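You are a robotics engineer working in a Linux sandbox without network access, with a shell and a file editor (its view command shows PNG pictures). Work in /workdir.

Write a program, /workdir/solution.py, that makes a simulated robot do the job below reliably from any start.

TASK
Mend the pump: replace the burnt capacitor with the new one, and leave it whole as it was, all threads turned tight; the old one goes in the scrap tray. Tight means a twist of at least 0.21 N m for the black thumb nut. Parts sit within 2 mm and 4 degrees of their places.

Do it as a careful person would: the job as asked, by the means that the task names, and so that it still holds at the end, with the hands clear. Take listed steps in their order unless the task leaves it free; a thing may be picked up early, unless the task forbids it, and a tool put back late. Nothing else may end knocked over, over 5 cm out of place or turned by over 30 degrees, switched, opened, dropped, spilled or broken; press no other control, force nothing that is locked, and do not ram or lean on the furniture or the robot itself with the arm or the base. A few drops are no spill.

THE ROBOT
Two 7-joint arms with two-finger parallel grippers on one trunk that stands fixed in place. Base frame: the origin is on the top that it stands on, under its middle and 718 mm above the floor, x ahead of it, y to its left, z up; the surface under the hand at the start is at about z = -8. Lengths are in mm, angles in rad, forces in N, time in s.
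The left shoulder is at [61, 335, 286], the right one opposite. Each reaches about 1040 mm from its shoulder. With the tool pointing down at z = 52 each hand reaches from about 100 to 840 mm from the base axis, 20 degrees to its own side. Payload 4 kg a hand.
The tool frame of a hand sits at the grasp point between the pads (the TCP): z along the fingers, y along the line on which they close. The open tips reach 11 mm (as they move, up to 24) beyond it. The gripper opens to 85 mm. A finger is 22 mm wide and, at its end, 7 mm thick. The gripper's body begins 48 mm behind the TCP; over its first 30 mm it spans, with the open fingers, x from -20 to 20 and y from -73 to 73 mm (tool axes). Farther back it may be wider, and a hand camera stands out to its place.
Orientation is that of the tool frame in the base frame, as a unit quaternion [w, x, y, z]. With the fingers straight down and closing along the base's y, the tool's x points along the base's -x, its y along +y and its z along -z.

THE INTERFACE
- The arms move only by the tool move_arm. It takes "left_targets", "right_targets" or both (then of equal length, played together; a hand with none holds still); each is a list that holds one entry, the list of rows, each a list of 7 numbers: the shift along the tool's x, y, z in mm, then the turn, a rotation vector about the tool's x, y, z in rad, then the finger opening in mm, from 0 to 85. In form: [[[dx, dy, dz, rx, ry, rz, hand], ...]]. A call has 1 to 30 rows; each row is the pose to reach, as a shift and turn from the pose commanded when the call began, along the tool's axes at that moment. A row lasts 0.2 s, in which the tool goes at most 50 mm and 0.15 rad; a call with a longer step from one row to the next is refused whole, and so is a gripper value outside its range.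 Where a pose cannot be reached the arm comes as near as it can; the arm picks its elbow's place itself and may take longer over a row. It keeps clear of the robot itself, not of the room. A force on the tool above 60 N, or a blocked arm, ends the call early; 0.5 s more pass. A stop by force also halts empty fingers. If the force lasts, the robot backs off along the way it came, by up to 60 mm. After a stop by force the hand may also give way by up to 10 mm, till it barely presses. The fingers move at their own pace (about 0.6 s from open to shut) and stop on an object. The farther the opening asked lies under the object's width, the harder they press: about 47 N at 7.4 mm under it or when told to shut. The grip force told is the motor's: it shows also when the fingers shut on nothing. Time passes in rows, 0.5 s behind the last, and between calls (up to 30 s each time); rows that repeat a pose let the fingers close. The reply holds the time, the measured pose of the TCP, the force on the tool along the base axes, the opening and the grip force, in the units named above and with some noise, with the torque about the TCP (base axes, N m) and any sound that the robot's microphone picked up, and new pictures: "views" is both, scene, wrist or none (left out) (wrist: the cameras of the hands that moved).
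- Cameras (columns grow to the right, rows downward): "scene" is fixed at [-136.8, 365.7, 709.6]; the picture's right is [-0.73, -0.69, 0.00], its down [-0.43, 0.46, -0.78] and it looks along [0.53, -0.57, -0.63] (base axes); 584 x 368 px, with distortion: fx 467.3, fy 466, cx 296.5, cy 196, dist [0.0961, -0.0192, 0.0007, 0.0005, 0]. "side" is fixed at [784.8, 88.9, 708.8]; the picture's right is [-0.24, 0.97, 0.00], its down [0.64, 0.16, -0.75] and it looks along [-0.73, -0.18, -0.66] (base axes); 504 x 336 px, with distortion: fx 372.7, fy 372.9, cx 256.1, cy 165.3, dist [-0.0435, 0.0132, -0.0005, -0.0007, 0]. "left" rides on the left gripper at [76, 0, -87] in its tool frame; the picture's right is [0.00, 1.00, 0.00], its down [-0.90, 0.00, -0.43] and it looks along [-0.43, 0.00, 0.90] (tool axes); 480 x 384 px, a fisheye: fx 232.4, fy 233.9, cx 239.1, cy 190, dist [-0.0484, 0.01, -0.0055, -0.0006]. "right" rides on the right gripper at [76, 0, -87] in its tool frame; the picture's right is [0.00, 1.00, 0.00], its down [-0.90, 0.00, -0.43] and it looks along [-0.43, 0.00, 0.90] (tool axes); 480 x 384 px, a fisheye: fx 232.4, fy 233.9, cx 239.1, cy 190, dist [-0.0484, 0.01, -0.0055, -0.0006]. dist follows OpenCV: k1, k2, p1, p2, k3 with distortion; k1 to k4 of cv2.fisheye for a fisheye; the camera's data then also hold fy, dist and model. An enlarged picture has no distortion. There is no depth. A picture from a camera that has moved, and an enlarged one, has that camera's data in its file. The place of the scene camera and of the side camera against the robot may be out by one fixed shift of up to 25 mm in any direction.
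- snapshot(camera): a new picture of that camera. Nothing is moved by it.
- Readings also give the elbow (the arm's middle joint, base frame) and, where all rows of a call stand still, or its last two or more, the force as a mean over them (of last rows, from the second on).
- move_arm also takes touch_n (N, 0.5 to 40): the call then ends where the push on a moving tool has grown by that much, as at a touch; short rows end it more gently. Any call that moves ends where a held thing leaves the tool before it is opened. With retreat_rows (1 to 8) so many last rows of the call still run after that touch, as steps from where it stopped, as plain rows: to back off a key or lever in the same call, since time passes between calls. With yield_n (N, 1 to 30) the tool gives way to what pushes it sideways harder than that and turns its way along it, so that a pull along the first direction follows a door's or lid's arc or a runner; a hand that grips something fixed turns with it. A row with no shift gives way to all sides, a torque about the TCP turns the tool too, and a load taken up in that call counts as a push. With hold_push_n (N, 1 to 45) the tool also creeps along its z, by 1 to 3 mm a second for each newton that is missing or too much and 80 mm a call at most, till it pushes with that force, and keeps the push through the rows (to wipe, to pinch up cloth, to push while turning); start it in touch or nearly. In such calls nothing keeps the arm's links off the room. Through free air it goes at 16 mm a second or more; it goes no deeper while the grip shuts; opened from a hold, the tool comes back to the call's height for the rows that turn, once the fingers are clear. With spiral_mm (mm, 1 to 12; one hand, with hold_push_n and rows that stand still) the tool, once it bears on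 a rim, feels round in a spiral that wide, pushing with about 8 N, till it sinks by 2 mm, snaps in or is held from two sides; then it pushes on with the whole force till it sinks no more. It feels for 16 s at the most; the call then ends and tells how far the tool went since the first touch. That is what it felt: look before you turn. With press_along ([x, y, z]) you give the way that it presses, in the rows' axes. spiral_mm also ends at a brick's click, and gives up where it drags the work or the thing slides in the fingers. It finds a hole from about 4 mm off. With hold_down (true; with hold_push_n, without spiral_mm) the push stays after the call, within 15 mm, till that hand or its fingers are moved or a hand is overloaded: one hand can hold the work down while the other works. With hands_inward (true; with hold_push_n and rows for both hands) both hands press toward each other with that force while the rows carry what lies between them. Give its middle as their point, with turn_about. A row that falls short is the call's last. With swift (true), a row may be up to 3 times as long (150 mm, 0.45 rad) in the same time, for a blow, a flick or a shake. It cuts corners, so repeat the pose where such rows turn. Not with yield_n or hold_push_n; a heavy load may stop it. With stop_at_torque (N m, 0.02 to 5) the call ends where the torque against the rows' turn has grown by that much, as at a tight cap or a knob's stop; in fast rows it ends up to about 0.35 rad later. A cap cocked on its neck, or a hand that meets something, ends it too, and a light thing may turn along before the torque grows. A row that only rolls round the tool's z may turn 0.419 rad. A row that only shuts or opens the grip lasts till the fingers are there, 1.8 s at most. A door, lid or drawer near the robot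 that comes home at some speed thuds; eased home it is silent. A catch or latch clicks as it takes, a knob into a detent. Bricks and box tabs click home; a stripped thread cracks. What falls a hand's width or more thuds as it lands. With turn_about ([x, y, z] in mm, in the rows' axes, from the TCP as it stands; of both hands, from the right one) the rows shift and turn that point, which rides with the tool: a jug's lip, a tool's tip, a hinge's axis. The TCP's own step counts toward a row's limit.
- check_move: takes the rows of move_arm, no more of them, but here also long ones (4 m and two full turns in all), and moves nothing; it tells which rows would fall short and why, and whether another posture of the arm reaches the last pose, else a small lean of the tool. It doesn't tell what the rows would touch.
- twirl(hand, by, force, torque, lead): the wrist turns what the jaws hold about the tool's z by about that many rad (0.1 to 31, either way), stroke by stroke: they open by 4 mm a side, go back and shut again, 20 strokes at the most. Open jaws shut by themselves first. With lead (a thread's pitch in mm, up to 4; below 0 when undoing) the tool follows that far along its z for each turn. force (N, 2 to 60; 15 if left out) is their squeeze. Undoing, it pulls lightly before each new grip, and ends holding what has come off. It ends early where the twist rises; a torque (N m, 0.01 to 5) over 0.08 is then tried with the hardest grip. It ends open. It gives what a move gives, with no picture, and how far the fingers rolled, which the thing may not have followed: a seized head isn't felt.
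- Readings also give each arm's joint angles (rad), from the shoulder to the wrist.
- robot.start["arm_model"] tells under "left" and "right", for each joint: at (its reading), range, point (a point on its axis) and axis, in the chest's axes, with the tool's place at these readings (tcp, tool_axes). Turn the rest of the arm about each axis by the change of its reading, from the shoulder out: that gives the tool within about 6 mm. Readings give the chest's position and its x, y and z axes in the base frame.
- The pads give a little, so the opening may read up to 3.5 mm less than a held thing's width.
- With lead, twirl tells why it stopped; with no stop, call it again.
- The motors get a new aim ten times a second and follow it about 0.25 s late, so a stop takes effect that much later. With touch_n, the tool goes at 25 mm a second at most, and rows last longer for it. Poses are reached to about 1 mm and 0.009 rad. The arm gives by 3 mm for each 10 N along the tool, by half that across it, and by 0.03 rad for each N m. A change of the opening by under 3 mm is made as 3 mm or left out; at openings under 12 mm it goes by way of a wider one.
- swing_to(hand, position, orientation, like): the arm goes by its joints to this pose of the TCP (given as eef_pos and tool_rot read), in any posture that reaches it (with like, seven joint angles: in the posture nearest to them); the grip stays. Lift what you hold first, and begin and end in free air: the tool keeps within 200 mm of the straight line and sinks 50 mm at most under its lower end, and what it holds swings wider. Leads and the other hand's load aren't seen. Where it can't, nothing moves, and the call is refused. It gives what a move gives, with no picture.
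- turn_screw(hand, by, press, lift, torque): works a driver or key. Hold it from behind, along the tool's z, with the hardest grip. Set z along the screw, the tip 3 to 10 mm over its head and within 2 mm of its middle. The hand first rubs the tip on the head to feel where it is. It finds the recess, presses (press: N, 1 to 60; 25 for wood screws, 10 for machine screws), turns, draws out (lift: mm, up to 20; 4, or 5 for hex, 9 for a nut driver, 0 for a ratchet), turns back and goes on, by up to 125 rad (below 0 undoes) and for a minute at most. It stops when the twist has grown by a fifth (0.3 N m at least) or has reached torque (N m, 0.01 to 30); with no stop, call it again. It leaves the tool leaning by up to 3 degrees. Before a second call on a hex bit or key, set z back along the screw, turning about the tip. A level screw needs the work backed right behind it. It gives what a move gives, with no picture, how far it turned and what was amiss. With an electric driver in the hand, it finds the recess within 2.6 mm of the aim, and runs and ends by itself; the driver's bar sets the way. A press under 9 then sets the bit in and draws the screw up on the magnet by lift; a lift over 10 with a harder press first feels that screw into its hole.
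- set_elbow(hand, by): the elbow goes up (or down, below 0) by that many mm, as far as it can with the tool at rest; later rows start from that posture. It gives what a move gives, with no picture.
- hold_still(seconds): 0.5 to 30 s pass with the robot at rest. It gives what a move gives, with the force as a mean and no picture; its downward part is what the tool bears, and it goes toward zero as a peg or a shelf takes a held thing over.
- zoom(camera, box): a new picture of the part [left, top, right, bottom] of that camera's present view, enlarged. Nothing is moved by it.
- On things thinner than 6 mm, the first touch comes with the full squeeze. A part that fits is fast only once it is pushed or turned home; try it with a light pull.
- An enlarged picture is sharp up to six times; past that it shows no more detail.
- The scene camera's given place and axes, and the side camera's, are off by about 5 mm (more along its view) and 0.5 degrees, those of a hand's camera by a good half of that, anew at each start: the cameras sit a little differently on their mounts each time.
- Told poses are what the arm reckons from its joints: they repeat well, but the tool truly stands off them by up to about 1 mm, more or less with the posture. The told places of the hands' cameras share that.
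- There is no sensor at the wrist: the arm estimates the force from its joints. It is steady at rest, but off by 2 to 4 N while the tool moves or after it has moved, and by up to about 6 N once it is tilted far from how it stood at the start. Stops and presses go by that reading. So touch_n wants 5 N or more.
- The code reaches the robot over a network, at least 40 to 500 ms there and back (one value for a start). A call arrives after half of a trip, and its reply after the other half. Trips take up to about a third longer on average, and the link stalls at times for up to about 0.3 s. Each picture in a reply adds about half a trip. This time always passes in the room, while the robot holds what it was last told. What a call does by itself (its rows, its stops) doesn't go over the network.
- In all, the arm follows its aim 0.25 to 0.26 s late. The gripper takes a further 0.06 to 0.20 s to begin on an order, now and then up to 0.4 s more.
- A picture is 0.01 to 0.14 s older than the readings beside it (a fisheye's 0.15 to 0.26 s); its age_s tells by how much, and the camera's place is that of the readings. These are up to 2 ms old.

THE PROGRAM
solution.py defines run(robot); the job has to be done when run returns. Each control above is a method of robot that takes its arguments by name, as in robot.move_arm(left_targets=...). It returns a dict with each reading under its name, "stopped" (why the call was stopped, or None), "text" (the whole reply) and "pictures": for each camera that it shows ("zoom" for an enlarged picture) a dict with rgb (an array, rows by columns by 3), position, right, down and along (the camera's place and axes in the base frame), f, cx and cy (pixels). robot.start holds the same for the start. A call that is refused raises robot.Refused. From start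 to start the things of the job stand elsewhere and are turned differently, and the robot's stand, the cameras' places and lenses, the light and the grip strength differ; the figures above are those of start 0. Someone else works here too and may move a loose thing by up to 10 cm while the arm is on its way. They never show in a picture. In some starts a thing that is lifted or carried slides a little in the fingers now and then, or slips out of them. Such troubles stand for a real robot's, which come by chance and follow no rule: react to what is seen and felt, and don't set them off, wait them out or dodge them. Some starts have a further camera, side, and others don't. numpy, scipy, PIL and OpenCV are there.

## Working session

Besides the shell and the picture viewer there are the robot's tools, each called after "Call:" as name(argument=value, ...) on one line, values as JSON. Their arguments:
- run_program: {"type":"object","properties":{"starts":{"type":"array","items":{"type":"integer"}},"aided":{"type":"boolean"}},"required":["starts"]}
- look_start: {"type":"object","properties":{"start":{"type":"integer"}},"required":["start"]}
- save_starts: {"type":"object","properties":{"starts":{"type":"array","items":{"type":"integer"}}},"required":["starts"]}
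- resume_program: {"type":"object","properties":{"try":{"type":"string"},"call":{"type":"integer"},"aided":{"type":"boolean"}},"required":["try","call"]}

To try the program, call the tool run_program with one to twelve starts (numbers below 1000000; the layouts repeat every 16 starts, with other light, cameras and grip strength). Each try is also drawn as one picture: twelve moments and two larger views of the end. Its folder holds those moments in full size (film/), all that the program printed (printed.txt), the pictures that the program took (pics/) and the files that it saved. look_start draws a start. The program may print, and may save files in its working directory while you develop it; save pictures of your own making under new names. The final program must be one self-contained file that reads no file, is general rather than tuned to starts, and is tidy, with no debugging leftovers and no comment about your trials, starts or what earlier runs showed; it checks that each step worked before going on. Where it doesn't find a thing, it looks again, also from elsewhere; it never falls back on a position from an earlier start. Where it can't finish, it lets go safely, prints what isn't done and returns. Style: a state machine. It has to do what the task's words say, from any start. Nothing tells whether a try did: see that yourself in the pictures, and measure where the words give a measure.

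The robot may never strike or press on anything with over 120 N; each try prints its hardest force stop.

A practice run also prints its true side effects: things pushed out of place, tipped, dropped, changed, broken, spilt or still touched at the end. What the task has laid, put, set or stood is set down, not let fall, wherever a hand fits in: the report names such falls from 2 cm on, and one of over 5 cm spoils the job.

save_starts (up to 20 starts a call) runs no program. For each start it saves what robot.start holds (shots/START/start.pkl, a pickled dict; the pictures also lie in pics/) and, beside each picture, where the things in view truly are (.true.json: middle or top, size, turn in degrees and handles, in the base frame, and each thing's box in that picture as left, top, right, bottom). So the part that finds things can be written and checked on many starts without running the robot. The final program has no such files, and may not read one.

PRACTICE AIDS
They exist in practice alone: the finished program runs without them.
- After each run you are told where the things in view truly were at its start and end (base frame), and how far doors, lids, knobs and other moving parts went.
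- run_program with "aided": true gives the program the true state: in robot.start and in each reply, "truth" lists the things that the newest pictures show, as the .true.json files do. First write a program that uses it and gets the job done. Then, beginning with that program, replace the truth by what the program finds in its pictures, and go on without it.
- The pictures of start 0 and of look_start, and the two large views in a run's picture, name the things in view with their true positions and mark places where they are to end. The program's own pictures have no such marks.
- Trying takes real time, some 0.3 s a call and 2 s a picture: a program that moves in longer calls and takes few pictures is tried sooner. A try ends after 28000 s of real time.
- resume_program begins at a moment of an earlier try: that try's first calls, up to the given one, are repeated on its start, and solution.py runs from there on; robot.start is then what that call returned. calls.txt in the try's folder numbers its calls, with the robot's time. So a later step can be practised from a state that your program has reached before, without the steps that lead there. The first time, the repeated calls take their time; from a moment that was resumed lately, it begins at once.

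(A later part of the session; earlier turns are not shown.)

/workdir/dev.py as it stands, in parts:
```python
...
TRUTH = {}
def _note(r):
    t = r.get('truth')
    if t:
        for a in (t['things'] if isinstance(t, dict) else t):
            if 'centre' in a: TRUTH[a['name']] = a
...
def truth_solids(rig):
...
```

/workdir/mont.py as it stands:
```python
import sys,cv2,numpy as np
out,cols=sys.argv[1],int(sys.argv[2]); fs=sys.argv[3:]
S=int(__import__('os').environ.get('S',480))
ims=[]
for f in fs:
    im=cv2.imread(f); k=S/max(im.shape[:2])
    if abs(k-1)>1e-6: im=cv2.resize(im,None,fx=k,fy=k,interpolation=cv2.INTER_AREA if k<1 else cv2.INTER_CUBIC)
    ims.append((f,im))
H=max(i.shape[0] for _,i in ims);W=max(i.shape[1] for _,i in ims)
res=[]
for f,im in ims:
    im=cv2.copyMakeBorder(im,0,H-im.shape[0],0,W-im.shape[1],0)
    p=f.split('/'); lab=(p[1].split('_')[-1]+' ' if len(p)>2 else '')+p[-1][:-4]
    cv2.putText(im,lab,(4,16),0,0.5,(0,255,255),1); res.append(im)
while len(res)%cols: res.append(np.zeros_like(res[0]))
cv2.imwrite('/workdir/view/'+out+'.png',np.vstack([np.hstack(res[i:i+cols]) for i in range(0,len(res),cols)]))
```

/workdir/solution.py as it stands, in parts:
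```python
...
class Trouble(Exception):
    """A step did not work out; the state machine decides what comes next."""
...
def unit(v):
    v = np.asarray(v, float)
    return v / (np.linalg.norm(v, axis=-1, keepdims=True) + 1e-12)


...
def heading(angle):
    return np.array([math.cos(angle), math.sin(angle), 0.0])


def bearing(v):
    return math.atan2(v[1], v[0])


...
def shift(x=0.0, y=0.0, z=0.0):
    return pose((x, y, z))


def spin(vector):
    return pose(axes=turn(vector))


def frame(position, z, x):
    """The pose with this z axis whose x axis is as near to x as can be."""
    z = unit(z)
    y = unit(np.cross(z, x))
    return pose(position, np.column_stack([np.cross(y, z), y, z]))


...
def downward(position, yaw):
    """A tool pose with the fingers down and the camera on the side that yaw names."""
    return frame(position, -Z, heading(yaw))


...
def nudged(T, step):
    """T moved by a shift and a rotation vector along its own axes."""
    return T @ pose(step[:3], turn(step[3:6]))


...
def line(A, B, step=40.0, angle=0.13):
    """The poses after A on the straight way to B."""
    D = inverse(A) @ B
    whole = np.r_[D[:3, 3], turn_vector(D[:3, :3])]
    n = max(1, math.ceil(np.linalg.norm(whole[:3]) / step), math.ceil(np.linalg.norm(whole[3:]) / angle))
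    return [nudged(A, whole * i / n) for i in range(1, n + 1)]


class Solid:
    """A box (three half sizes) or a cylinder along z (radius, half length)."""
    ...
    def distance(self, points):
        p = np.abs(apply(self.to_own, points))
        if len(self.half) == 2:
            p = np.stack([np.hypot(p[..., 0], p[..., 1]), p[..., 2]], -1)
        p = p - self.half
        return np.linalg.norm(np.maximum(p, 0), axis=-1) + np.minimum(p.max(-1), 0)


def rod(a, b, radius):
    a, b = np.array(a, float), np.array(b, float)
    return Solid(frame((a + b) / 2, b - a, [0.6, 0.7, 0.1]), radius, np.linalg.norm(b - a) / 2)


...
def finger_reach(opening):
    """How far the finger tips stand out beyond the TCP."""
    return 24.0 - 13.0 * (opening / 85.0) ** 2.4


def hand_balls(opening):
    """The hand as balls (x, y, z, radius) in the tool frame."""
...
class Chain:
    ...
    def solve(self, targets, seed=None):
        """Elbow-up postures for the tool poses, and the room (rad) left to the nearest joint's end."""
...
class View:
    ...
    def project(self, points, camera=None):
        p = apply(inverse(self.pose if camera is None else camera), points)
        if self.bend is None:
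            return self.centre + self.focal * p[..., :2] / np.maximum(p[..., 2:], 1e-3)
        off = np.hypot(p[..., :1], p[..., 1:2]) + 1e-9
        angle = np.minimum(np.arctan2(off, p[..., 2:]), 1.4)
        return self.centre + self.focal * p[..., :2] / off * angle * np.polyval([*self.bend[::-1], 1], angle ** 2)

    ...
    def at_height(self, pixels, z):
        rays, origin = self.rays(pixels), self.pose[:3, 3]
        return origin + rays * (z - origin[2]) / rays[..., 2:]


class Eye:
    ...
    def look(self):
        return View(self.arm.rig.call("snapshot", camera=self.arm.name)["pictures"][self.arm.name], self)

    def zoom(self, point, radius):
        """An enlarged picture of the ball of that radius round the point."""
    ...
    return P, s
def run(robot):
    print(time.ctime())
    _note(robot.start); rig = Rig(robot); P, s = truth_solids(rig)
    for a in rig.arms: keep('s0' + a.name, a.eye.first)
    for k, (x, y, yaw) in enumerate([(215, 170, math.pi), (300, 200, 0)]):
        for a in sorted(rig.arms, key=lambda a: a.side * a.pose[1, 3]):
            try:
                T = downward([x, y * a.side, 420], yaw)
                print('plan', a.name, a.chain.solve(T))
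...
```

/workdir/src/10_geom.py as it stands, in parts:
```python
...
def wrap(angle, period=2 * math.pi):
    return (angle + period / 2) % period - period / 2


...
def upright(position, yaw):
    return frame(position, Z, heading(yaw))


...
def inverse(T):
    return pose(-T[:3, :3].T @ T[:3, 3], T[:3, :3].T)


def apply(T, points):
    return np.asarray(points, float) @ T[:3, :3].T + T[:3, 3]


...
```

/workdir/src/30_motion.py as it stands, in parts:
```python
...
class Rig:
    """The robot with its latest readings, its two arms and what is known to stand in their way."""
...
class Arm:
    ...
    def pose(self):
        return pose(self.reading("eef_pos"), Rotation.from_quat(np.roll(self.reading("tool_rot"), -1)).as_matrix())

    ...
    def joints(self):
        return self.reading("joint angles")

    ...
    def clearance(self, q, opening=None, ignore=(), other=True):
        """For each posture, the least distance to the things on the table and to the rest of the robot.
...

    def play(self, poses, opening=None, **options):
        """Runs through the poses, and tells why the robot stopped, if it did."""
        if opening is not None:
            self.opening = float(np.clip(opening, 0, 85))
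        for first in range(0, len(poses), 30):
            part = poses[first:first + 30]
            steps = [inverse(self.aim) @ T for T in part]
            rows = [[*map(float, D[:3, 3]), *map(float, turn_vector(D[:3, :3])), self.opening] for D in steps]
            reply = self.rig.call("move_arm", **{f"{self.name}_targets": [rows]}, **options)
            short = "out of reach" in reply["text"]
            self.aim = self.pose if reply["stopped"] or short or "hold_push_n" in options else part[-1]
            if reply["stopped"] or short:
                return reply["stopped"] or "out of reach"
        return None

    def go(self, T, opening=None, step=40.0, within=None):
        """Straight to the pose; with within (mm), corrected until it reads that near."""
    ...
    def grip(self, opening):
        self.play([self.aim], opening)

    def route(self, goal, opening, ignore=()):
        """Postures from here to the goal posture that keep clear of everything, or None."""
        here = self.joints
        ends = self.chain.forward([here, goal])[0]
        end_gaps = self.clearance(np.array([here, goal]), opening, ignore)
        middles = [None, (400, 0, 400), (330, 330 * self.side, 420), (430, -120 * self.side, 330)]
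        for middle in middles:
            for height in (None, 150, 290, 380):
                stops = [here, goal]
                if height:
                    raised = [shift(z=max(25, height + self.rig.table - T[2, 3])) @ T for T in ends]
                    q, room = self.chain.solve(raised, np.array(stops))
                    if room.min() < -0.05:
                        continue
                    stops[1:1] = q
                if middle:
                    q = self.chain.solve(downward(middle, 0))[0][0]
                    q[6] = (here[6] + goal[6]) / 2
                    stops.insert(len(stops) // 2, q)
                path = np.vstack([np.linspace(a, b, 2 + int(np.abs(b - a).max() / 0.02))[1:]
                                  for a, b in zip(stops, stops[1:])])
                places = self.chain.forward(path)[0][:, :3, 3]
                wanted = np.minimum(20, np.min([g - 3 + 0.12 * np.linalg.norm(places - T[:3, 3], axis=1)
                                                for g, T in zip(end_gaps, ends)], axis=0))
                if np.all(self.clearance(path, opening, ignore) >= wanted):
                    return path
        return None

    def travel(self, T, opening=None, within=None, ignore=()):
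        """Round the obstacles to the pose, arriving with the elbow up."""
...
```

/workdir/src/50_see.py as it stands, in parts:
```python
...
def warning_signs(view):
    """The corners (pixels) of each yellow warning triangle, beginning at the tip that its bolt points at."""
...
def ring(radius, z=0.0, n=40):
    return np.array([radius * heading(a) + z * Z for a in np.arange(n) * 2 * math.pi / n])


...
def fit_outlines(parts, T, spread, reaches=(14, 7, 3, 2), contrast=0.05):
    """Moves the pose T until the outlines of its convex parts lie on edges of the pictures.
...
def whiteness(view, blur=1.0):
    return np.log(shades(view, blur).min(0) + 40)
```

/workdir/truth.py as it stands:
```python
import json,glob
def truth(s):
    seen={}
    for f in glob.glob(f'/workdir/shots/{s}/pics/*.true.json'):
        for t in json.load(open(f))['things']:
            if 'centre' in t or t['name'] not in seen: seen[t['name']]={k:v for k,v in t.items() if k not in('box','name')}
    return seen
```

```bash
cd /workdir && grep -A32 -- "-- 18 twirl" runs/004_start13/printed.txt | grep -v "right_\|chest" | cut -c1-300 | head -22; grep -A22 -- "-- 14 twirl" runs/004_start13/printed.txt | grep -v "right_\|chest\|left_" | cut -c1-300 | head; python - <<'E'
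import sys; sys.path.insert(0,'/workdir')
from off import *
from truth import truth
for s in range(4,16):
    t={k:v for k,v in {**truth(s+16),**{k:v for k,v in truth(s).items() if 'centre' in v}}.items() if 'centre' in v}; p=t['blue water pump']; k=p['size'][0]/223
    P=upright([*t['black thumb nut']['centre'][:2],p['foot_top_z'][0]],math.radians(p['yaw']))
    f=lambda n: (np.round(apply(inverse(P),t[n]['centre'])).astype(int).tolist(), round(math.degrees(wrap(math.radians(t[n]['yaw']-p['yaw'])))), t[n]['tilt']) if n in t else None
    print(s,round(k,2),'cap',t['new capacitor']['centre'][:2] if 'new capacitor' in t else None,f('new capacitor'),'blk',f('spares block'),'tray',f('scrap tray'),'leaf',f('water pump leaflet'))
E
```

```text
-- 18 twirl {'hand': 'left', 'by': -20.0, 'force': 20, 'lead': -1.0} 
 clock: 243.9
left_eef_pos: [230.9, 18.1, 219.9]
left_tool_rot: [-0.004, 0.689, 0.725, -0.003]
left_wrist_force: [-1.7, 1.1, -2.7]
left_moment: [-0.11, -0.07, -0.17]
left_grip_width: 28.0
left_finger_force: 43.7
left_joint angles: [1.049, 0.218, -0.012, 1.915, -0.005, 1.014, -2.681]
left_elbow: [109.7, 254.0, 697.1]
fingers rolled: -12.566
strokes: 5
stopped: it has come off its thread and is still held
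{'name': 'black thumb nut', 'centre': [230.0, 19.0, 202.0], 'size': [30.0, 28.0, 17.0], 'yaw': 165.0, 'tilt': 1, 'foot_top_z': [193.0, 210.0]}
-- 14 twirl {'hand': 'left', 'by': -20.0, 'force': 20, 'lead': -1.0} 
 clock: 106.4
fingers rolled: -14.486
4 1.09 cap [16.0, 66.0] ([-361, 83, 16], -3, 90) blk None tray None leaf None
5 0.99 cap [307.0, 75.0] ([-124, 212, 15], -75, 90) blk ([-188, 203, 10], -20, 0) tray ([220, 69, 13], -13, 0) leaf ([92, 305, 124], -17, 0)
6 1.03 cap [373.0, 149.0] ([-183, 186, 15], -109, 90) blk ([-196, 83, 10], -7, 0) tray ([209, 156, 12], 32, 0) leaf ([-20, 313, 129], 5, 0)
7 1.0 cap [245.0, 219.0] ([-256, -57, 17], -130, 80) blk ([-193, -84, 10], -1, 0) tray ([242, 54, 13], 40, 0) leaf ([-61, 204, 124], 18, 0)
8 1.03 cap [-9.0, -88.0] ([-123, 135, 15], -180, 90) blk None tray None leaf None
9 0.96 cap [289.0, 163.0] ([-229, 67, 17], 174, 80) blk ([-231, 6, 10], 7, 0) tray ([198, 91, 14], -6, 0) leaf ([-101, 258, 125], 21, 0)
10 0.96 cap [290.0, 211.0] ([-207, -32, 14], 98, 90) blk ([-189, -79, 10], 10, 0) tray ([232, 80, 13], 23, 0) leaf ([-54, 208, 127], 17, 0)
11 0.99 cap [303.0, 78.0] ([44, 250, 15], -6, 90) blk None tray None leaf ([262, 105, 128], -64, 0)
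12 0.98 cap [155.0, 151.0] ([-237, -50, 18], -115, 79) blk None tray ([202, 93, 13], 38, 0) leaf ([-38, 264, 132], 13, 0)
13 1.0 cap [207.0, 297.0] ([-252, -117, 14], -164, 90) blk None tray ([202, 134, 13], 13, 0) leaf ([-97, 225, 126], 26, 0)
14 1.01 cap [340.0, 173.0] ([-312, 206, 15], 123, 90) blk ([-201, 65, 10], -18, 0) tray ([225, -67, 14], 1, 0) leaf ([86, 213, 133], -21, 0)
15 0.95 cap [244.0, 141.0] ([-217, 20, 14], -20, 90) blk ([-272, -32, 10], 32, 0) tray ([181, -18, 13], 6, 0) leaf ([-30, 206, 124], 1, 0)
```

```bash
cd /workdir && python - <<'E'
import re
p='src/30_motion.py'; s=open(p).read()
s=s.replace('''    def play(self, poses''','''    def rate(self, poses, opening, ignore=(), back=60.0):
        """How good each tool pose is, by the joints' room and the clearance there and that far back; -inf if unfit."""
        poses = np.array(poses).reshape(-1, 4, 4)
        q, room = self.chain.solve(poses)
        rating, fit = np.full(len(poses), -np.inf), np.flatnonzero(room > 0.03)
        if len(fit):
            q_back, room_back = self.chain.solve(poses[fit] @ shift(z=-back), q[fit])
            room = np.minimum(room[fit], room_back)
            free = np.minimum(*(self.clearance(p, opening, ignore, other=False) for p in (q[fit], q_back)))
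            rating[fit] = np.where((room > 0.03) & (free > 0),
                                   10 * np.log(np.clip(room, 0.03, 0.6)) + 8 * np.log(np.clip(free, 0, 25) + 2), -np.inf)
        return rating

    def choose(self, poses, opening, costs=0.0, ignore=(), back=60.0):
        """The best of the tool poses; near the present roll of the wrist, other things being equal."""
        poses = np.array(poses).reshape(-1, 4, 4)
        rolls = np.abs(self.chain.solve(poses)[0][:, 6] - self.joints[6])
        rating = self.rate(poses, opening, ignore, back) - costs - 0.5 * rolls
        if rating.max() == -np.inf:
            raise Trouble(f"the {self.name} hand finds no room there")
        return poses[rating.argmax()]

    def play(self, poses''')
s=s.replace('''    def route(self''','''    def feel(self, T, step=1.2, force=7.0):
        """Slowly toward the pose; tells whether the tool met something on the way."""
        stop = self.play(line(self.aim, T, step), touch_n=force)
        if stop and "touch" not in stop:
            raise Trouble(f"the {self.name} arm stopped short: {stop}")
        return bool(stop)

    def route(self''')
open(p,'w').write(s)
E
cat > src/45_parts.py <<'E'


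# ---------------------------------------------------------------- the parts, in mm at size 1

# The frames of the pump, the cover and the nut coincide when all is assembled: the origin lies where the stud
# leaves the cover, and x points at the pump's brass end. A capacitor's origin lies between its blades, x goes
# from one blade to the other and z points at its top.
PUMP_HEIGHT, STUD_HEIGHT = 183.0, 9.0
COVER_HEIGHT, COVER_WIDTH, COVER_MIDDLE = 63.0, 56.0, -23.6
NUT_HEIGHT, NUT_WIDTH = 16.6, 28.5
CAN_LENGTH, CAN_RADIUS = 48.0, 14.8
BLADE_LENGTH, BLADE_WIDTH, BLADE_GAP = 11.0, 5.0, 11.0
SOCKET = np.array([-40.3, 0.0, -57.0])
SIGN = np.array([(-43.3, 11.77, 0), (-30.7, -11.23, 0), (-55.9, -11.23, 0)])
ACROSS = spin([0, math.pi / 2, 0])

# Boxes (middle, three half sizes) and cylinders (one end, the other end, radius) that contain each thing.
CAN_SHAPE = [((0, 0, 0), (0, 0, CAN_LENGTH), CAN_RADIUS), ((0, 0, -BLADE_LENGTH), (0, 0, 0), 6)]
SHAPES = {
    "pump": [((-122, 0, -115), (78, 0, -115), 49), ((78, 0, -115), (101, 0, -115), 17),
             ((62, 0, -115), (62, 0, -55), 17), ((-2, 0, -179), (75, 54, 4)), ((-10, 0, -165), (50, 30, 18)),
             ((COVER_MIDDLE, 0, -67), (48, 28, 10))],
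    "stud": [((0, 0, -57), (0, 0, STUD_HEIGHT), 3)],
    "cover": [((COVER_MIDDLE, 0, -COVER_HEIGHT / 2), (47.5, COVER_WIDTH / 2, COVER_HEIGHT / 2))],
    "nut": [((0, 0, 0), (0, 0, NUT_HEIGHT), 15)],
    "old": CAN_SHAPE,
    "new": CAN_SHAPE,
    "tray": [((0, 0, 13), (50, 50, 13))],
    "block": [((0, 0, 4), (35, 35, 4)), ((0, 0, 0), (0, 0, 21), 16)],
}


def solids_of(name, T, size):
    return [rod(*apply(T, np.multiply(part[:2], size)), part[2] * size) if len(part) == 3
            else Solid(T @ pose(np.multiply(part[0], size)), *np.multiply(part[1], size)) for part in SHAPES[name]]


def balls_of(name, T, size):
    """Balls (x, y, z, radius) that fill the thing."""
    grid = (np.mgrid[-72:25:12, -18:19:12, -55:50:8].reshape(3, -1).T if name == "cover"
            else np.outer(np.arange(-9, 48, 4), Z)) * size
    depth = -np.min([solid.distance(grid) for solid in solids_of(name, np.eye(4), size)], axis=0)
    keep = (depth > 4) & (depth < 16)
    return np.c_[apply(T, grid[keep]), depth[keep]]


def can_points(size):
    """The capacitor's body, with its rounded top."""
    return size * np.vstack([ring(CAN_RADIUS - 0.8), ring(CAN_RADIUS, 0.8), ring(CAN_RADIUS, CAN_LENGTH - 3),
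                             ring(CAN_RADIUS - 0.9, CAN_LENGTH - 0.9), ring(CAN_RADIUS - 3, CAN_LENGTH)])
E
cat >> src/50_see.py <<'E'


def fit_sign(view, corners, T, size, spread):
    """The cover's pose near T that puts its warning sign on these corners, and the miss in pixels."""
    def misses(x):
        return np.r_[(view.project(apply(nudged(T, x * spread), SIGN * size)) - corners).ravel(), 0.4 * x]

    step = least_squares(misses, np.zeros(6)).x
    return nudged(T, step * spread), np.linalg.norm(misses(step))


def level_covers(view, height, size):
    """The poses of the covers in view that stand upright with their top near this height."""
    covers = []
    for corners in warning_signs(view):
        places = view.at_height(corners, height)
        T = upright(places.mean(0), bearing(places[1] - places[2])) @ pose(-SIGN.mean(0) * size)
        T, miss = fit_sign(view, corners, T, size, np.array([30, 30, 8, 0.004, 0.004, 0.5]))
        if miss < 3:
            covers.append(T)
    return covers


def calibrate(eye, sights, cover, size):
    """Finds the camera's true mount, the cover's pose and its size from (view, sign corners) pairs."""
    scales = np.array([3, 3, 3, 0.005, 0.005, 0.005])

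    def misses(x):
        eye.correction = x[5:] * scales
        sign = apply(upright(x[:3], x[3]), SIGN * x[4])
        return np.concatenate([(view.project(sign) - corners).ravel() for view, corners in sights]
                              + [x[5:], [(x[4] - size) / 0.05]])

    x = least_squares(misses, np.r_[cover[:3, 3], bearing(cover[:3, 0]), size, np.zeros(6)], loss="soft_l1").x
    return upright(x[:3], x[3]), x[4], np.median(np.abs(misses(x)))


def fit_can(views, T, size, spread, reaches=(24, 12, 6, 3, 2)):
    """The white capacitor's pose near T, and the share of its outline that was found."""
    return fit_outlines([(view, whiteness(view), can_points(size)) for view in views], T, spread, reaches)
E
cat > e6.py <<'E'
def can_grasps(can, size, places, leans, ends):
    """Tool poses across a lying capacitor, and what each costs."""
    poses, costs = [], []
    down = unit(np.cross(np.cross(can[:3, 2], Z), can[:3, 2])) * -1
    for place in places:
      for end in ends:
        for lean in leans:
          for side in (0, -0.2, 0.2, -0.35, 0.35):
            for depth in (11, 8, 5, 3):
                T = frame(apply(can, [0, 0, place * size]), down, -end * can[:3, 2]) @ spin([side, 0, 0]) @ spin([0, -lean, 0])
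                poses.append(T @ shift(z=depth - finger_reach(30)))
                costs.append(10 * abs(lean - 0.2) + 20 * abs(side) + 0.7 * (11 - depth))
    return np.array(poses), np.array(costs)
def run(robot):
    _note(robot.start); rig = Rig(robot); P, s = truth_solids(rig)
    P = P @ shift(z=183 * s); rig.solids.pop('cover')
    for n in ('pump', 'cover', 'nut'): rig.solids[n] = solids_of(n, P, s)
    for a in rig.arms: keep('s0' + a.name, a.eye.first)
    for k, (x, y, yaw) in enumerate([(300, 200, math.pi), (300, 200, 0), (300, 520, None)]):
        for a in sorted(rig.arms, key=lambda a: -a.side * a.pose[1, 3] * (1 if k else -1)):
            try:
                a.travel(downward([x, y * a.side, 420], -a.side * 1.2 if yaw is None else yaw))
                keep(f's{k+1}' + a.name, a.eye.look())
            except Trouble as e: print('TROUBLE', e)
    truth_solids(rig); rig.solids['pump'] = solids_of('pump', P, s); rig.solids['cover'] = solids_of('cover', P, s)
    for n, m in (('tray', 'scrap tray'), ('block', 'spares block')):
        if m in TRUTH: rig.solids[n] = solids_of(n, upright([*TRUTH[m]['centre'][:2], rig.table], math.radians(TRUTH[m]['yaw'])), 1)
    def truth_can(sign):
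        t = TRUTH['new capacitor']; ax = heading(math.radians(t['yaw'])) * sign
        return frame(np.array(t['centre']) - ax * 18.5 * s, ax, Z)
    can = truth_can(1)
    mid = apply(can, [0, 0, 18.5 * s])
    views = [downward(mid, yaw) @ spin([0, ly, 0]) @ spin([lx, 0, 0]) @ shift(z=-h) for yaw in np.arange(12) * math.pi / 6 for lx, ly in ((0, 0), (0.4, 0), (-0.4, 0), (0, 0.4), (0, -0.4)) for h in (110, 180)]
    cost = np.array([10 * (1 - (-T[2, 2])) * 10 + 0.05 * T[2, 3] for T in views])
    a = max(rig.arms, key=lambda a: (a.rate(views, 85) - cost).max())
    a.travel(a.choose(views, 85, cost))
    keep('n0', a.eye.look()); v = keep('n1', a.eye.zoom(mid, 60))
    best = None
    for sign in (1, -1):
        T, q = fit_can([v], truth_can(sign), s, [2, 8, 8, 0.3, 0.15, 1e-4]); print('fit', sign, q, T[:3, 3], T[:3, 2])
        if best is None or q > best[0]: best = q, T
    can = best[1]
    flip = can @ shift(z=CAN_LENGTH * s) @ spin([math.pi, 0, 0])
    for k, C in enumerate((flip, can)):
        views = [frame(apply(C, [0, 0, 0]), -Z, -C[:3, 2]) @ spin([0, 0, r]) @ spin([0, -l, 0]) @ shift(z=-h) for r in (0, 0.5, -0.5) for l in (0, 0.3, -0.3) for h in (70, 130, 200)]
        cost = np.array([3 * abs(r) + 10 * abs(l - 0.15) + 0.05 * h for r in (0, 0.5, -0.5) for l in (0, 0.3, -0.3) for h in (70, 130, 200)])
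        try:
            a.travel(a.choose(views, 85, cost)); keep(f'n{2+k}', a.eye.zoom(apply(C, [0, 0, 15]), 45), can=C, size=s)
        except Trouble as e: print('TROUBLE', e)
    for C, ends, places, leans in ((can, (1,), (12,), (0, 0.2, 0.45, 0.7)), (can, (1, -1), (12, 24, 36), (0, 0.25, 0.5, 0.75, -0.25, -0.5, -0.75))):
        G, cost = can_grasps(C, s, places, leans, ends)
        low = np.array([min((apply(T, hand_balls(w)[:, :3])[:, 2] - hand_balls(w)[:, 3]).min() for w in (30, 44)) for T in G]) - rig.table
        cost = cost + np.where(low > 2.5, 0, 1e3)
        for b in rig.arms: print('grasp', b.name, ends, (b.rate(G, 44, ('table',)) - cost).max())
        if (a.rate(G, 44, ('table',)) - cost).max() > -100: break
    T = a.choose(G, 44, cost, ('table',)); print('in tool', (inverse(T) @ can).round(2))
    a.travel(T @ shift(z=-60), 44)
    v = keep('n4', a.eye.zoom(apply(can, [0, 0, 18]), 45), can=can, size=s)
    can2, q = fit_can([v], can, s, [1, 4, 4, 0.1, 0.1, 1e-4]); print('refit', q, can2[:3, 3] - can[:3, 3])
    a.go(T @ shift(z=-15), within=0.7); print(a.feel(T, 4, 8))
    a.grip(0); held = inverse(a.pose) @ can
    a.go(T @ shift(z=-70))
    keep('n5', a.eye.zoom(apply(a.pose @ held, [0, 0, 8]), 32), can=a.pose @ held, size=s)
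    print('done', a.name, a.width)
E
sed -i 's/def run(robot):/def run(robot):/' e6.py
cat >> dev.py <<'E'
import sys as _sys, builtins as _b
_log = open('log.txt', 'w')
def print(*a, **k):
    _b.print(*a, file=_log, **k); _log.flush()
E
cat src/*.py dev.py e6.py > solution.py && python -c "import ast;ast.parse(open('solution.py').read())"
```

```text
(no output)
```

```bash
cd /workdir && python - <<'E'
s=open('e6.py').read()
s=s.replace("""ax = heading(math.radians(t['yaw'])) * sign
        return frame(np.array(t['centre']) - ax * 18.5 * s, ax, Z)""","""ax = heading(math.radians(t['yaw']) + math.pi / 2 + sign * math.pi / 4)
        return frame(np.array(t['centre']) - ax * 18.5 * s, ax, Z)""")
s=s.replace("can = truth_can(1)","can = truth_can(0)").replace("for sign in (1, -1):","for sign in range(8):")
s=s.replace("""    for C, ends,""","""    rig.solids.pop('leaflet', None); truth_solids(rig); rig.solids['pump'] = solids_of('pump', P, s); rig.solids['cover'] = solids_of('cover', P, s)
    for C, ends,""")
open('e6.py','w').write(s)
E
cat src/*.py dev.py e6.py > solution.py
```

```text
(no output)
```

Call:
run_program(starts=[1,2,5,7,9,10,12,14], aided=true)

```text
start 1: the program crashed; ended at 47 s after 22 calls; force stops 0; side effects: none; picture: runs/009_start1/film.png
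truly, at the start (base frame, mm): blue water pump middle [223.0, 41.0, 86.0], turned -84.0 degrees; grey terminal cover middle [222.0, 53.0, 138.0], turned -84.0 degrees; new capacitor middle [220.0, 168.0, 9.0], turned -69.0 degrees; black thumb nut middle [224.0, 31.0, 177.0], turned -61.0 degrees; scrap tray top [247.0, -156.0, -1.0], turned -52.0 degrees; water pump leaflet middle [461.0, 74.0, 121.0], turned -81.0 degrees; spares block middle [206.0, 248.0, 5.0], turned -54.0 degrees; scrap tray middle [247.0, -156.0, 7.0], turned -52.0 degrees
truly, at the end (base frame, mm): blue water pump middle [223.0, 41.0, 86.0], turned -84.0 degrees; grey terminal cover middle [222.0, 53.0, 138.0], turned -84.0 degrees; new capacitor middle [220.0, 168.0, 9.0], turned -69.0 degrees; black thumb nut middle [224.0, 31.0, 177.0], turned -61.0 degrees; scrap tray top [247.0, -156.0, -1.0], turned -52.0 degrees; spares block middle [206.0, 248.0, 5.0], turned -54.0 degrees; water pump leaflet middle [453.0, 75.0, 121.0], turned -78.0 degrees; work cloth middle [578.0, 315.0, -4.0], its own corners [[237.0, 662.0, -3.0], [419.0, -133.0, -5.0], [878.0, 4.0, -5.0], [751.0, 729.0, -4.0]], 100% lying open; scrap tray middle [247.0, -156.0, 7.0], turned -52.0 degrees; red side cutters middle [660.0, 139.0, 4.0], turned 54.0 degrees; red side cutters handle middle [672.0, 116.0, 4.0], turned to 0.0 degrees (shut 0.0, open 38.0)
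truly, parts that move: red side cutters handle turns from 0 (shut) to 38 (open) degrees: -0 at the start, -0 to -0 on the way, 0 at the end
Traceback (most recent call last):
  File "solution.py", line 780, in run
    a.go(T @ shift(z=-15), within=0.7); print(a.feel(T, 4, 8))
    ~~~~^^^^^^^^^^^^^^^^^^^^^^^^^^^^^^
  File "solution.py", line 333, in go
    raise Trouble(f"the {self.name} arm stopped short: {stop}")
<run_path>.Trouble: the right arm stopped short: stopped in row 2 (right hand): the arm was blocked (forearm on something outside); the commanded pose is now the measured one

start 2: the program ran to its end; ended at 54 s after 28 calls; force stops 0; side effects: pump capacitor is still touched; picture: runs/009_start2/film.png
truly, at the start (base frame, mm): blue water pump middle [292.0, -14.0, 90.0], turned -86.0 degrees; grey terminal cover middle [291.0, -2.0, 144.0], turned -86.0 degrees; new capacitor middle [265.0, 233.0, 11.0], turned 117.0 degrees; black thumb nut middle [292.0, -24.0, 183.0], turned 109.0 degrees; scrap tray top [191.0, -277.0, 1.0], turned -100.0 degrees; water pump leaflet middle [467.0, -90.0, 125.0], turned -103.0 degrees; spares block middle [317.0, 175.0, 7.0], turned -77.0 degrees; work cloth middle [665.0, 90.0, -2.0], its own corners [[477.0, 538.0, -1.0], [348.0, -267.0, -2.0], [828.0, -310.0, -2.0], [979.0, 411.0, -1.0]], 100% lying open; scrap tray middle [191.0, -277.0, 11.0], turned -100.0 degrees
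truly, at the end (base frame, mm): blue water pump middle [292.0, -14.0, 90.0], turned -86.0 degrees; grey terminal cover middle [291.0, -2.0, 144.0], turned -86.0 degrees; new capacitor middle [248.0, 227.0, 78.0], turned 116.0 degrees; black thumb nut middle [292.0, -24.0, 183.0], turned 109.0 degrees; scrap tray top [191.0, -277.0, 1.0], turned -100.0 degrees; spares block middle [317.0, 175.0, 7.0], turned -77.0 degrees; water pump leaflet middle [467.0, -90.0, 125.0], turned -103.0 degrees

start 5: the program ran to its end; ended at 51 s after 30 calls; force stops 0; side effects: pump capacitor is still touched; picture: runs/009_start5/film.png
truly, at the start (base frame, mm): blue water pump middle [153.0, -109.0, 86.0], turned -68.0 degrees; grey terminal cover middle [148.0, -98.0, 141.0], turned -68.0 degrees; new capacitor middle [307.0, 75.0, 6.0], turned -143.0 degrees; black thumb nut middle [157.0, -119.0, 183.0], turned -100.0 degrees; scrap tray top [303.0, -297.0, -5.0], turned -81.0 degrees; water pump leaflet middle [474.0, -90.0, 115.0], turned -85.0 degrees; red side cutters middle [678.0, -40.0, 0.0], turned 50.0 degrees; work cloth middle [609.0, 141.0, -8.0], its own corners [[295.0, 513.0, -7.0], [414.0, -294.0, -8.0], [885.0, -191.0, -9.0], [813.0, 542.0, -8.0]], 100% lying open; red side cutters handle middle [688.0, -64.0, 0.0], turned to -0.0 degrees (shut 0.0, open 38.0); spares block middle [275.0, 131.0, 1.0], turned -88.0 degrees
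truly, at the end (base frame, mm): blue water pump middle [153.0, -109.0, 86.0], turned -68.0 degrees; grey terminal cover middle [148.0, -98.0, 141.0], turned -68.0 degrees; new capacitor middle [326.0, 74.0, 73.0], turned 127.0 degrees; black thumb nut middle [157.0, -119.0, 183.0], turned -100.0 degrees; scrap tray top [303.0, -297.0, -5.0], turned -81.0 degrees; spares block middle [275.0, 131.0, 1.0], turned -88.0 degrees; water pump leaflet middle [474.0, -90.0, 115.0], turned -85.0 degrees; work cloth middle [609.0, 141.0, -8.0], its own corners [[295.0, 513.0, -7.0], [414.0, -294.0, -8.0], [885.0, -191.0, -9.0], [813.0, 542.0, -8.0]], 100% lying open; red side cutters middle [678.0, -40.0, 0.0], turned 50.0 degrees; scrap tray middle [303.0, -297.0, 4.0], turned -81.0 degrees; red side cutters handle middle [688.0, -64.0, 0.0], turned to -0.0 degrees (shut 0.0, open 38.0); part wound stator middle [725.0, 224.0, 50.0], turned -85.0 degrees; ball bearing middle [725.0, 226.0, 55.0], turned -85.0 degrees; emery paper middle [721.0, -104.0, -7.0], its own corners [[744.0, -54.0, -8.0], [674.0, -132.0, -6.0], [697.0, -153.0, -5.0], [768.0, -76.0, -8.0]], 100% lying open
truly, parts that move: red side cutters handle turns from 0 (shut) to 38 (open) degrees: -0 at the start, -0 to -0 on the way, -0 at the end

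start 7: the program ran to its end; ended at 46 s after 28 calls; force stops 0; side effects: pump capacitor is still touched; picture: runs/009_start7/film.png
truly, at the start (base frame, mm): blue water pump middle [267.0, -32.0, 90.0], turned -98.0 degrees; grey terminal cover middle [269.0, -19.0, 145.0], turned -98.0 degrees; new capacitor middle [245.0, 219.0, 11.0], turned 132.0 degrees; black thumb nut middle [266.0, -42.0, 185.0], turned -98.0 degrees; scrap tray top [286.0, -289.0, -2.0], turned -58.0 degrees; water pump leaflet middle [477.0, -10.0, 118.0], turned -80.0 degrees; work cloth middle [592.0, 232.0, -6.0], its own corners [[247.0, 576.0, -5.0], [435.0, -218.0, -6.0], [895.0, -75.0, -6.0], [761.0, 648.0, -5.0]], 100% lying open; spares block middle [210.0, 161.0, 4.0], turned -99.0 degrees; ball bearing middle [700.0, 326.0, 60.0], turned -80.0 degrees; scrap tray middle [286.0, -289.0, 7.0], turned -58.0 degrees
truly, at the end (base frame, mm): blue water pump middle [267.0, -32.0, 90.0], turned -98.0 degrees; grey terminal cover middle [269.0, -19.0, 145.0], turned -98.0 degrees; new capacitor middle [272.0, 220.0, 77.0], turned 132.0 degrees; black thumb nut middle [266.0, -42.0, 185.0], turned -98.0 degrees; scrap tray top [286.0, -289.0, -2.0], turned -58.0 degrees; spares block middle [210.0, 161.0, 4.0], turned -100.0 degrees; water pump leaflet middle [477.0, -10.0, 118.0], turned -80.0 degrees; work cloth middle [592.0, 232.0, -6.0], its own corners [[247.0, 576.0, -5.0], [435.0, -218.0, -6.0], [895.0, -75.0, -6.0], [761.0, 648.0, -5.0]], 100% lying open; ball bearing middle [700.0, 326.0, 60.0], turned -80.0 degrees; part wound stator middle [700.0, 324.0, 55.0], turned -80.0 degrees

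start 9: the program ran to its end; ended at 43 s after 27 calls; force stops 0; side effects: pump capacitor is still touched; picture: runs/009_start9/film.png
truly, at the start (base frame, mm): blue water pump middle [192.0, -43.0, 88.0], turned -98.0 degrees; grey terminal cover middle [194.0, -31.0, 142.0], turned -98.0 degrees; new capacitor middle [289.0, 163.0, 12.0], turned 76.0 degrees; black thumb nut middle [191.0, -54.0, 180.0], turned -98.0 degrees; scrap tray top [254.0, -263.0, -1.0], turned -104.0 degrees; water pump leaflet middle [461.0, 10.0, 120.0], turned -77.0 degrees; scrap tray middle [254.0, -263.0, 9.0], turned -104.0 degrees; red side cutters middle [657.0, 88.0, 4.0], turned 58.0 degrees; red side cutters handle middle [670.0, 65.0, 4.0], turned to 0.0 degrees (shut 0.0, open 38.0)
truly, at the end (base frame, mm): blue water pump middle [192.0, -43.0, 88.0], turned -98.0 degrees; grey terminal cover middle [194.0, -31.0, 142.0], turned -98.0 degrees; new capacitor middle [298.0, 159.0, 81.0], turned 75.0 degrees; black thumb nut middle [191.0, -54.0, 180.0], turned -98.0 degrees; scrap tray top [254.0, -263.0, -1.0], turned -104.0 degrees; spares block middle [229.0, 174.0, 5.0], turned -91.0 degrees; water pump leaflet middle [461.0, 10.0, 120.0], turned -77.0 degrees; work cloth middle [564.0, 258.0, -4.0], its own corners [[202.0, 583.0, -3.0], [431.0, -200.0, -4.0], [883.0, -33.0, -5.0], [711.0, 682.0, -4.0]], 100% lying open; red side cutters middle [657.0, 88.0, 4.0], turned 58.0 degrees; red side cutters handle middle [670.0, 65.0, 4.0], turned to 0.0 degrees (shut 0.0, open 38.0); part wound stator middle [667.0, 356.0, 56.0], turned -77.0 degrees; ball bearing middle [667.0, 358.0, 62.0], turned -77.0 degrees; scrap tray middle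 [254.0, -263.0, 9.0], turned -104.0 degrees
truly, parts that move: red side cutters handle turns from 0 (shut) to 38 (open) degrees: 0 at the start, 0 to 0 on the way, 0 at the end

start 10: the program ran to its end; ended at 45 s after 27 calls; force stops 0; side effects: pump capacitor is still touched; picture: runs/009_start10/film.png
truly, at the start (base frame, mm): blue water pump middle [259.0, 14.0, 91.0], turned -108.0 degrees; grey terminal cover middle [263.0, 26.0, 145.0], turned -108.0 degrees; new capacitor middle [290.0, 211.0, 13.0], turned -10.0 degrees; black thumb nut middle [256.0, 4.0, 184.0], turned -108.0 degrees; scrap tray top [260.0, -241.0, 3.0], turned -85.0 degrees; water pump leaflet middle [471.0, -9.0, 126.0], turned -91.0 degrees; spares block middle [239.0, 208.0, 9.0], turned -98.0 degrees; scrap tray middle [260.0, -241.0, 12.0], turned -85.0 degrees
truly, at the end (base frame, mm): blue water pump middle [259.0, 14.0, 91.0], turned -108.0 degrees; grey terminal cover middle [263.0, 26.0, 145.0], turned -108.0 degrees; new capacitor middle [288.0, 224.0, 82.0], turned -9.0 degrees; black thumb nut middle [256.0, 4.0, 184.0], turned -108.0 degrees; scrap tray top [260.0, -241.0, 3.0], turned -85.0 degrees; spares block middle [238.0, 208.0, 9.0], turned -98.0 degrees; water pump leaflet middle [471.0, -9.0, 126.0], turned -91.0 degrees; work cloth middle [628.0, 208.0, -1.0], its own corners [[353.0, 609.0, 1.0], [391.0, -206.0, -1.0], [869.0, -151.0, -1.0], [871.0, 586.0, 0.0]], 100% lying open; red side cutters middle [679.0, 20.0, 8.0], turned 44.0 degrees

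start 12: the program ran to its end; ended at 53 s after 29 calls; force stops 0; side effects: pump capacitor is still touched; picture: runs/009_start12/film.png
truly, at the start (base frame, mm): blue water pump middle [205.0, -75.0, 94.0], turned -90.0 degrees; grey terminal cover middle [205.0, -63.0, 149.0], turned -90.0 degrees; new capacitor middle [155.0, 151.0, 17.0], turned 155.0 degrees; black thumb nut middle [205.0, -86.0, 190.0], turned 106.0 degrees; scrap tray top [298.0, -288.0, 3.0], turned -52.0 degrees; water pump leaflet middle [469.0, -48.0, 131.0], turned -77.0 degrees; red side cutters middle [662.0, 31.0, 8.0], turned 59.0 degrees; scrap tray middle [298.0, -288.0, 12.0], turned -52.0 degrees; red side cutters handle middle [676.0, 9.0, 8.0], turned to -0.0 degrees (shut 0.0, open 38.0); emery paper middle [714.0, -26.0, 1.0], its own corners [[730.0, 27.0, 1.0], [672.0, -60.0, 3.0], [698.0, -78.0, 3.0], [757.0, 9.0, 0.0]], 100% lying open; work cloth middle [568.0, 200.0, 0.0], its own corners [[202.0, 521.0, 1.0], [439.0, -259.0, 0.0], [890.0, -88.0, 0.0], [709.0, 626.0, 1.0]], 100% lying open; orange side cutters middle [741.0, -35.0, 7.0], turned -129.0 degrees; orange side cutters handle middle [768.0, -38.0, 7.0], turned to 0.0 degrees (shut 0.0, open 38.0); ball bearing middle [669.0, 301.0, 66.0], turned -77.0 degrees; part wound stator middle [669.0, 299.0, 60.0], turned -77.0 degrees; tester screwdriver middle [795.0, 113.0, 8.0], turned -46.0 degrees
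truly, at the end (base frame, mm): blue water pump middle [205.0, -75.0, 94.0], turned -90.0 degrees; grey terminal cover middle [205.0, -63.0, 149.0], turned -90.0 degrees; new capacitor middle [171.0, 174.0, 81.0], turned 161.0 degrees; black thumb nut middle [205.0, -86.0, 190.0], turned 106.0 degrees; scrap tray top [298.0, -288.0, 3.0], turned -52.0 degrees; spares block middle [203.0, 101.0, 10.0], turned -79.0 degrees; water pump leaflet middle [469.0, -48.0, 131.0], turned -77.0 degrees; work cloth middle [568.0, 200.0, 0.0], its own corners [[202.0, 521.0, 1.0], [439.0, -259.0, 0.0], [890.0, -88.0, 0.0], [709.0, 626.0, 1.0]], 100% lying open
truly, parts that move: red side cutters handle turns from 0 (shut) to 38 (open) degrees: -0 at the start, -0 to -0 on the way, -0 at the end; orange side cutters handle turns from 0 (shut) to 38 (open) degrees: 0 at the start, 0 to 0 on the way, 0 at the end

start 14: the program ran to its end; ended at 55 s after 27 calls; force stops 0; side effects: pump capacitor is still touched; picture: runs/009_start14/film.png
truly, at the start (base frame, mm): blue water pump middle [225.0, -174.0, 94.0], turned -74.0 degrees; grey terminal cover middle [221.0, -161.0, 150.0], turned -74.0 degrees; new capacitor middle [340.0, 173.0, 12.0], turned 49.0 degrees; black thumb nut middle [228.0, -184.0, 190.0], turned -74.0 degrees; scrap tray top [226.0, -419.0, 1.0], turned -73.0 degrees; water pump leaflet middle [456.0, -208.0, 130.0], turned -95.0 degrees; scrap tray middle [226.0, -419.0, 11.0], turned -73.0 degrees
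truly, at the end (base frame, mm): blue water pump middle [225.0, -174.0, 94.0], turned -74.0 degrees; grey terminal cover middle [221.0, -161.0, 150.0], turned -74.0 degrees; new capacitor middle [351.0, 161.0, 80.0], turned 50.0 degrees; black thumb nut middle [228.0, -184.0, 190.0], turned -74.0 degrees; scrap tray top [226.0, -419.0, 1.0], turned -73.0 degrees; spares block middle [235.0, 27.0, 7.0], turned -92.0 degrees; work cloth middle [628.0, -4.0, -3.0], its own corners [[382.0, 416.0, -1.0], [362.0, -399.0, -3.0], [843.0, -378.0, -3.0], [897.0, 356.0, -2.0]], 100% lying open; water pump leaflet middle [456.0, -208.0, 130.0], turned -95.0 degrees; part wound stator middle [756.0, 58.0, 55.0], turned -95.0 degrees
```

```bash
cd /workdir && grep -h "^fit\|^grasp\|^refit\|^done\|TROUBLE" runs/009_start{1,7}/log.txt; tail -n 7 runs/009_start7/log.txt | cut -c1-260; S=320 python mont.py o 6 $(for s in 1 2 5 7 9 10 12 14; do for k in 2 3 5; do f=runs/009_start$s/n$k.png; [ -f $f ] || f=runs/009_start$s/n4.png; echo $f; done; done)
```

```text
fit 0 0.8111110925674438 [196.78 162.61   8.06] [ 0.93  0.36 -0.  ]
fit 1 0.11244750767946243 [214.   148.3    9.01] [ 0.36  0.93 -0.02]
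fit 2 0.1887211948633194 [230.18 163.33   8.6 ] [-0.36  0.93 -0.09]
fit 3 0.14371734857559204 [238.57 168.86   8.69] [-0.98  0.18 -0.03]
fit 4 0.8999999761581421 [238.24 178.57   8.24] [-0.93 -0.37 -0.05]
fit 5 0.08464919030666351 [231.32 182.76   8.94] [-0.51 -0.86 -0.04]
fit 6 0.2653544843196869 [221.9  185.25   8.97] [ 0.35 -0.93  0.06]
fit 7 0.0951768010854721 [200.83 177.45   8.94] [ 0.96 -0.29 -0.03]
grasp left (1,) -inf
grasp right (1,) -inf
grasp left (1, -1) -1010.782437522401
grasp right (1, -1) -1032.9076777737162
refit 0.3731941282749176 [ 1.35 -1.54  0.12]
fit 0 0.13138796389102936 [256.47 236.38  10.96] [-0.6  -0.8   0.02]
fit 1 0.7237311601638794 [247.27 239.99  10.44] [-0.03 -1.    0.07]
fit 2 0.17690567672252655 [239.24 239.39  11.3 ] [ 0.41 -0.91 -0.07]
fit 3 0.06606657058000565 [226.7  227.51  11.08] [ 0.99 -0.15  0.01]
fit 4 0.09564194083213806 [229.85 196.72  11.22] [0.58 0.81 0.07]
fit 5 0.855555534362793 [247.04 192.6   11.09] [-0.    1.   -0.02]
fit 6 0.1508040726184845 [251.66 197.63  11.26] [-0.39  0.91  0.12]
fit 7 0.14183937013149261 [257.49 216.89  10.72] [-1.   -0.05 -0.05]
grasp left (1,) 1.6794726083249802
grasp right (1,) 3.3292449325748628
refit 0.7777777910232544 [-6.46 -0.14  0.41]
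done right 29.2
  #23 move_arm right n=2  t=40.8 p=[257.6, 206.0, 41.4] q=[1.49, 1.22, 1.07, 1.15, -1.17, 1.61, -2.06] F=[-1.6, 0.3, -0.3] M=[0.0, -0.15, -0.14] w=44.0/0.1 
  #24 move_arm right n=2  t=41.9 p=[258.5, 205.3, 41.4] q=[1.48, 1.22, 1.07, 1.16, -1.18, 1.61, -2.06] F=[-1.9, 1.2, -0.4] M=[-0.03, -0.24, -0.03] w=44.0/0.0 
  #25 move_arm right n=4 {'touch_n': 8} t=43.4 p=[253.4, 205.7, 27.8] q=[1.49, 1.24, 1.05, 1.17, -1.18, 1.58, -2.05] F=[-0.6, 1.4, 0.3] M=[-0.05, -0.07, -0.03] w=44.0/0.0 
False
  #26 move_arm right n=1  t=44.7 p=[253.0, 205.3, 27.5] q=[1.49, 1.24, 1.05, 1.18, -1.19, 1.58, -2.05] F=[-0.8, 0.8, -1.0] M=[0.03, 0.01, -0.09] w=29.2/50.9 
  #27 move_arm right n=2  t=45.8 p=[278.4, 206.2, 93.2] q=[1.43, 1.16, 1.08, 1.07, -1.13, 1.7, -2.1] F=[-0.8, 1.3, -1.4] M=[-0.12, 0.07, 0.05] w=29.2/50.6 
done right 29.2
```

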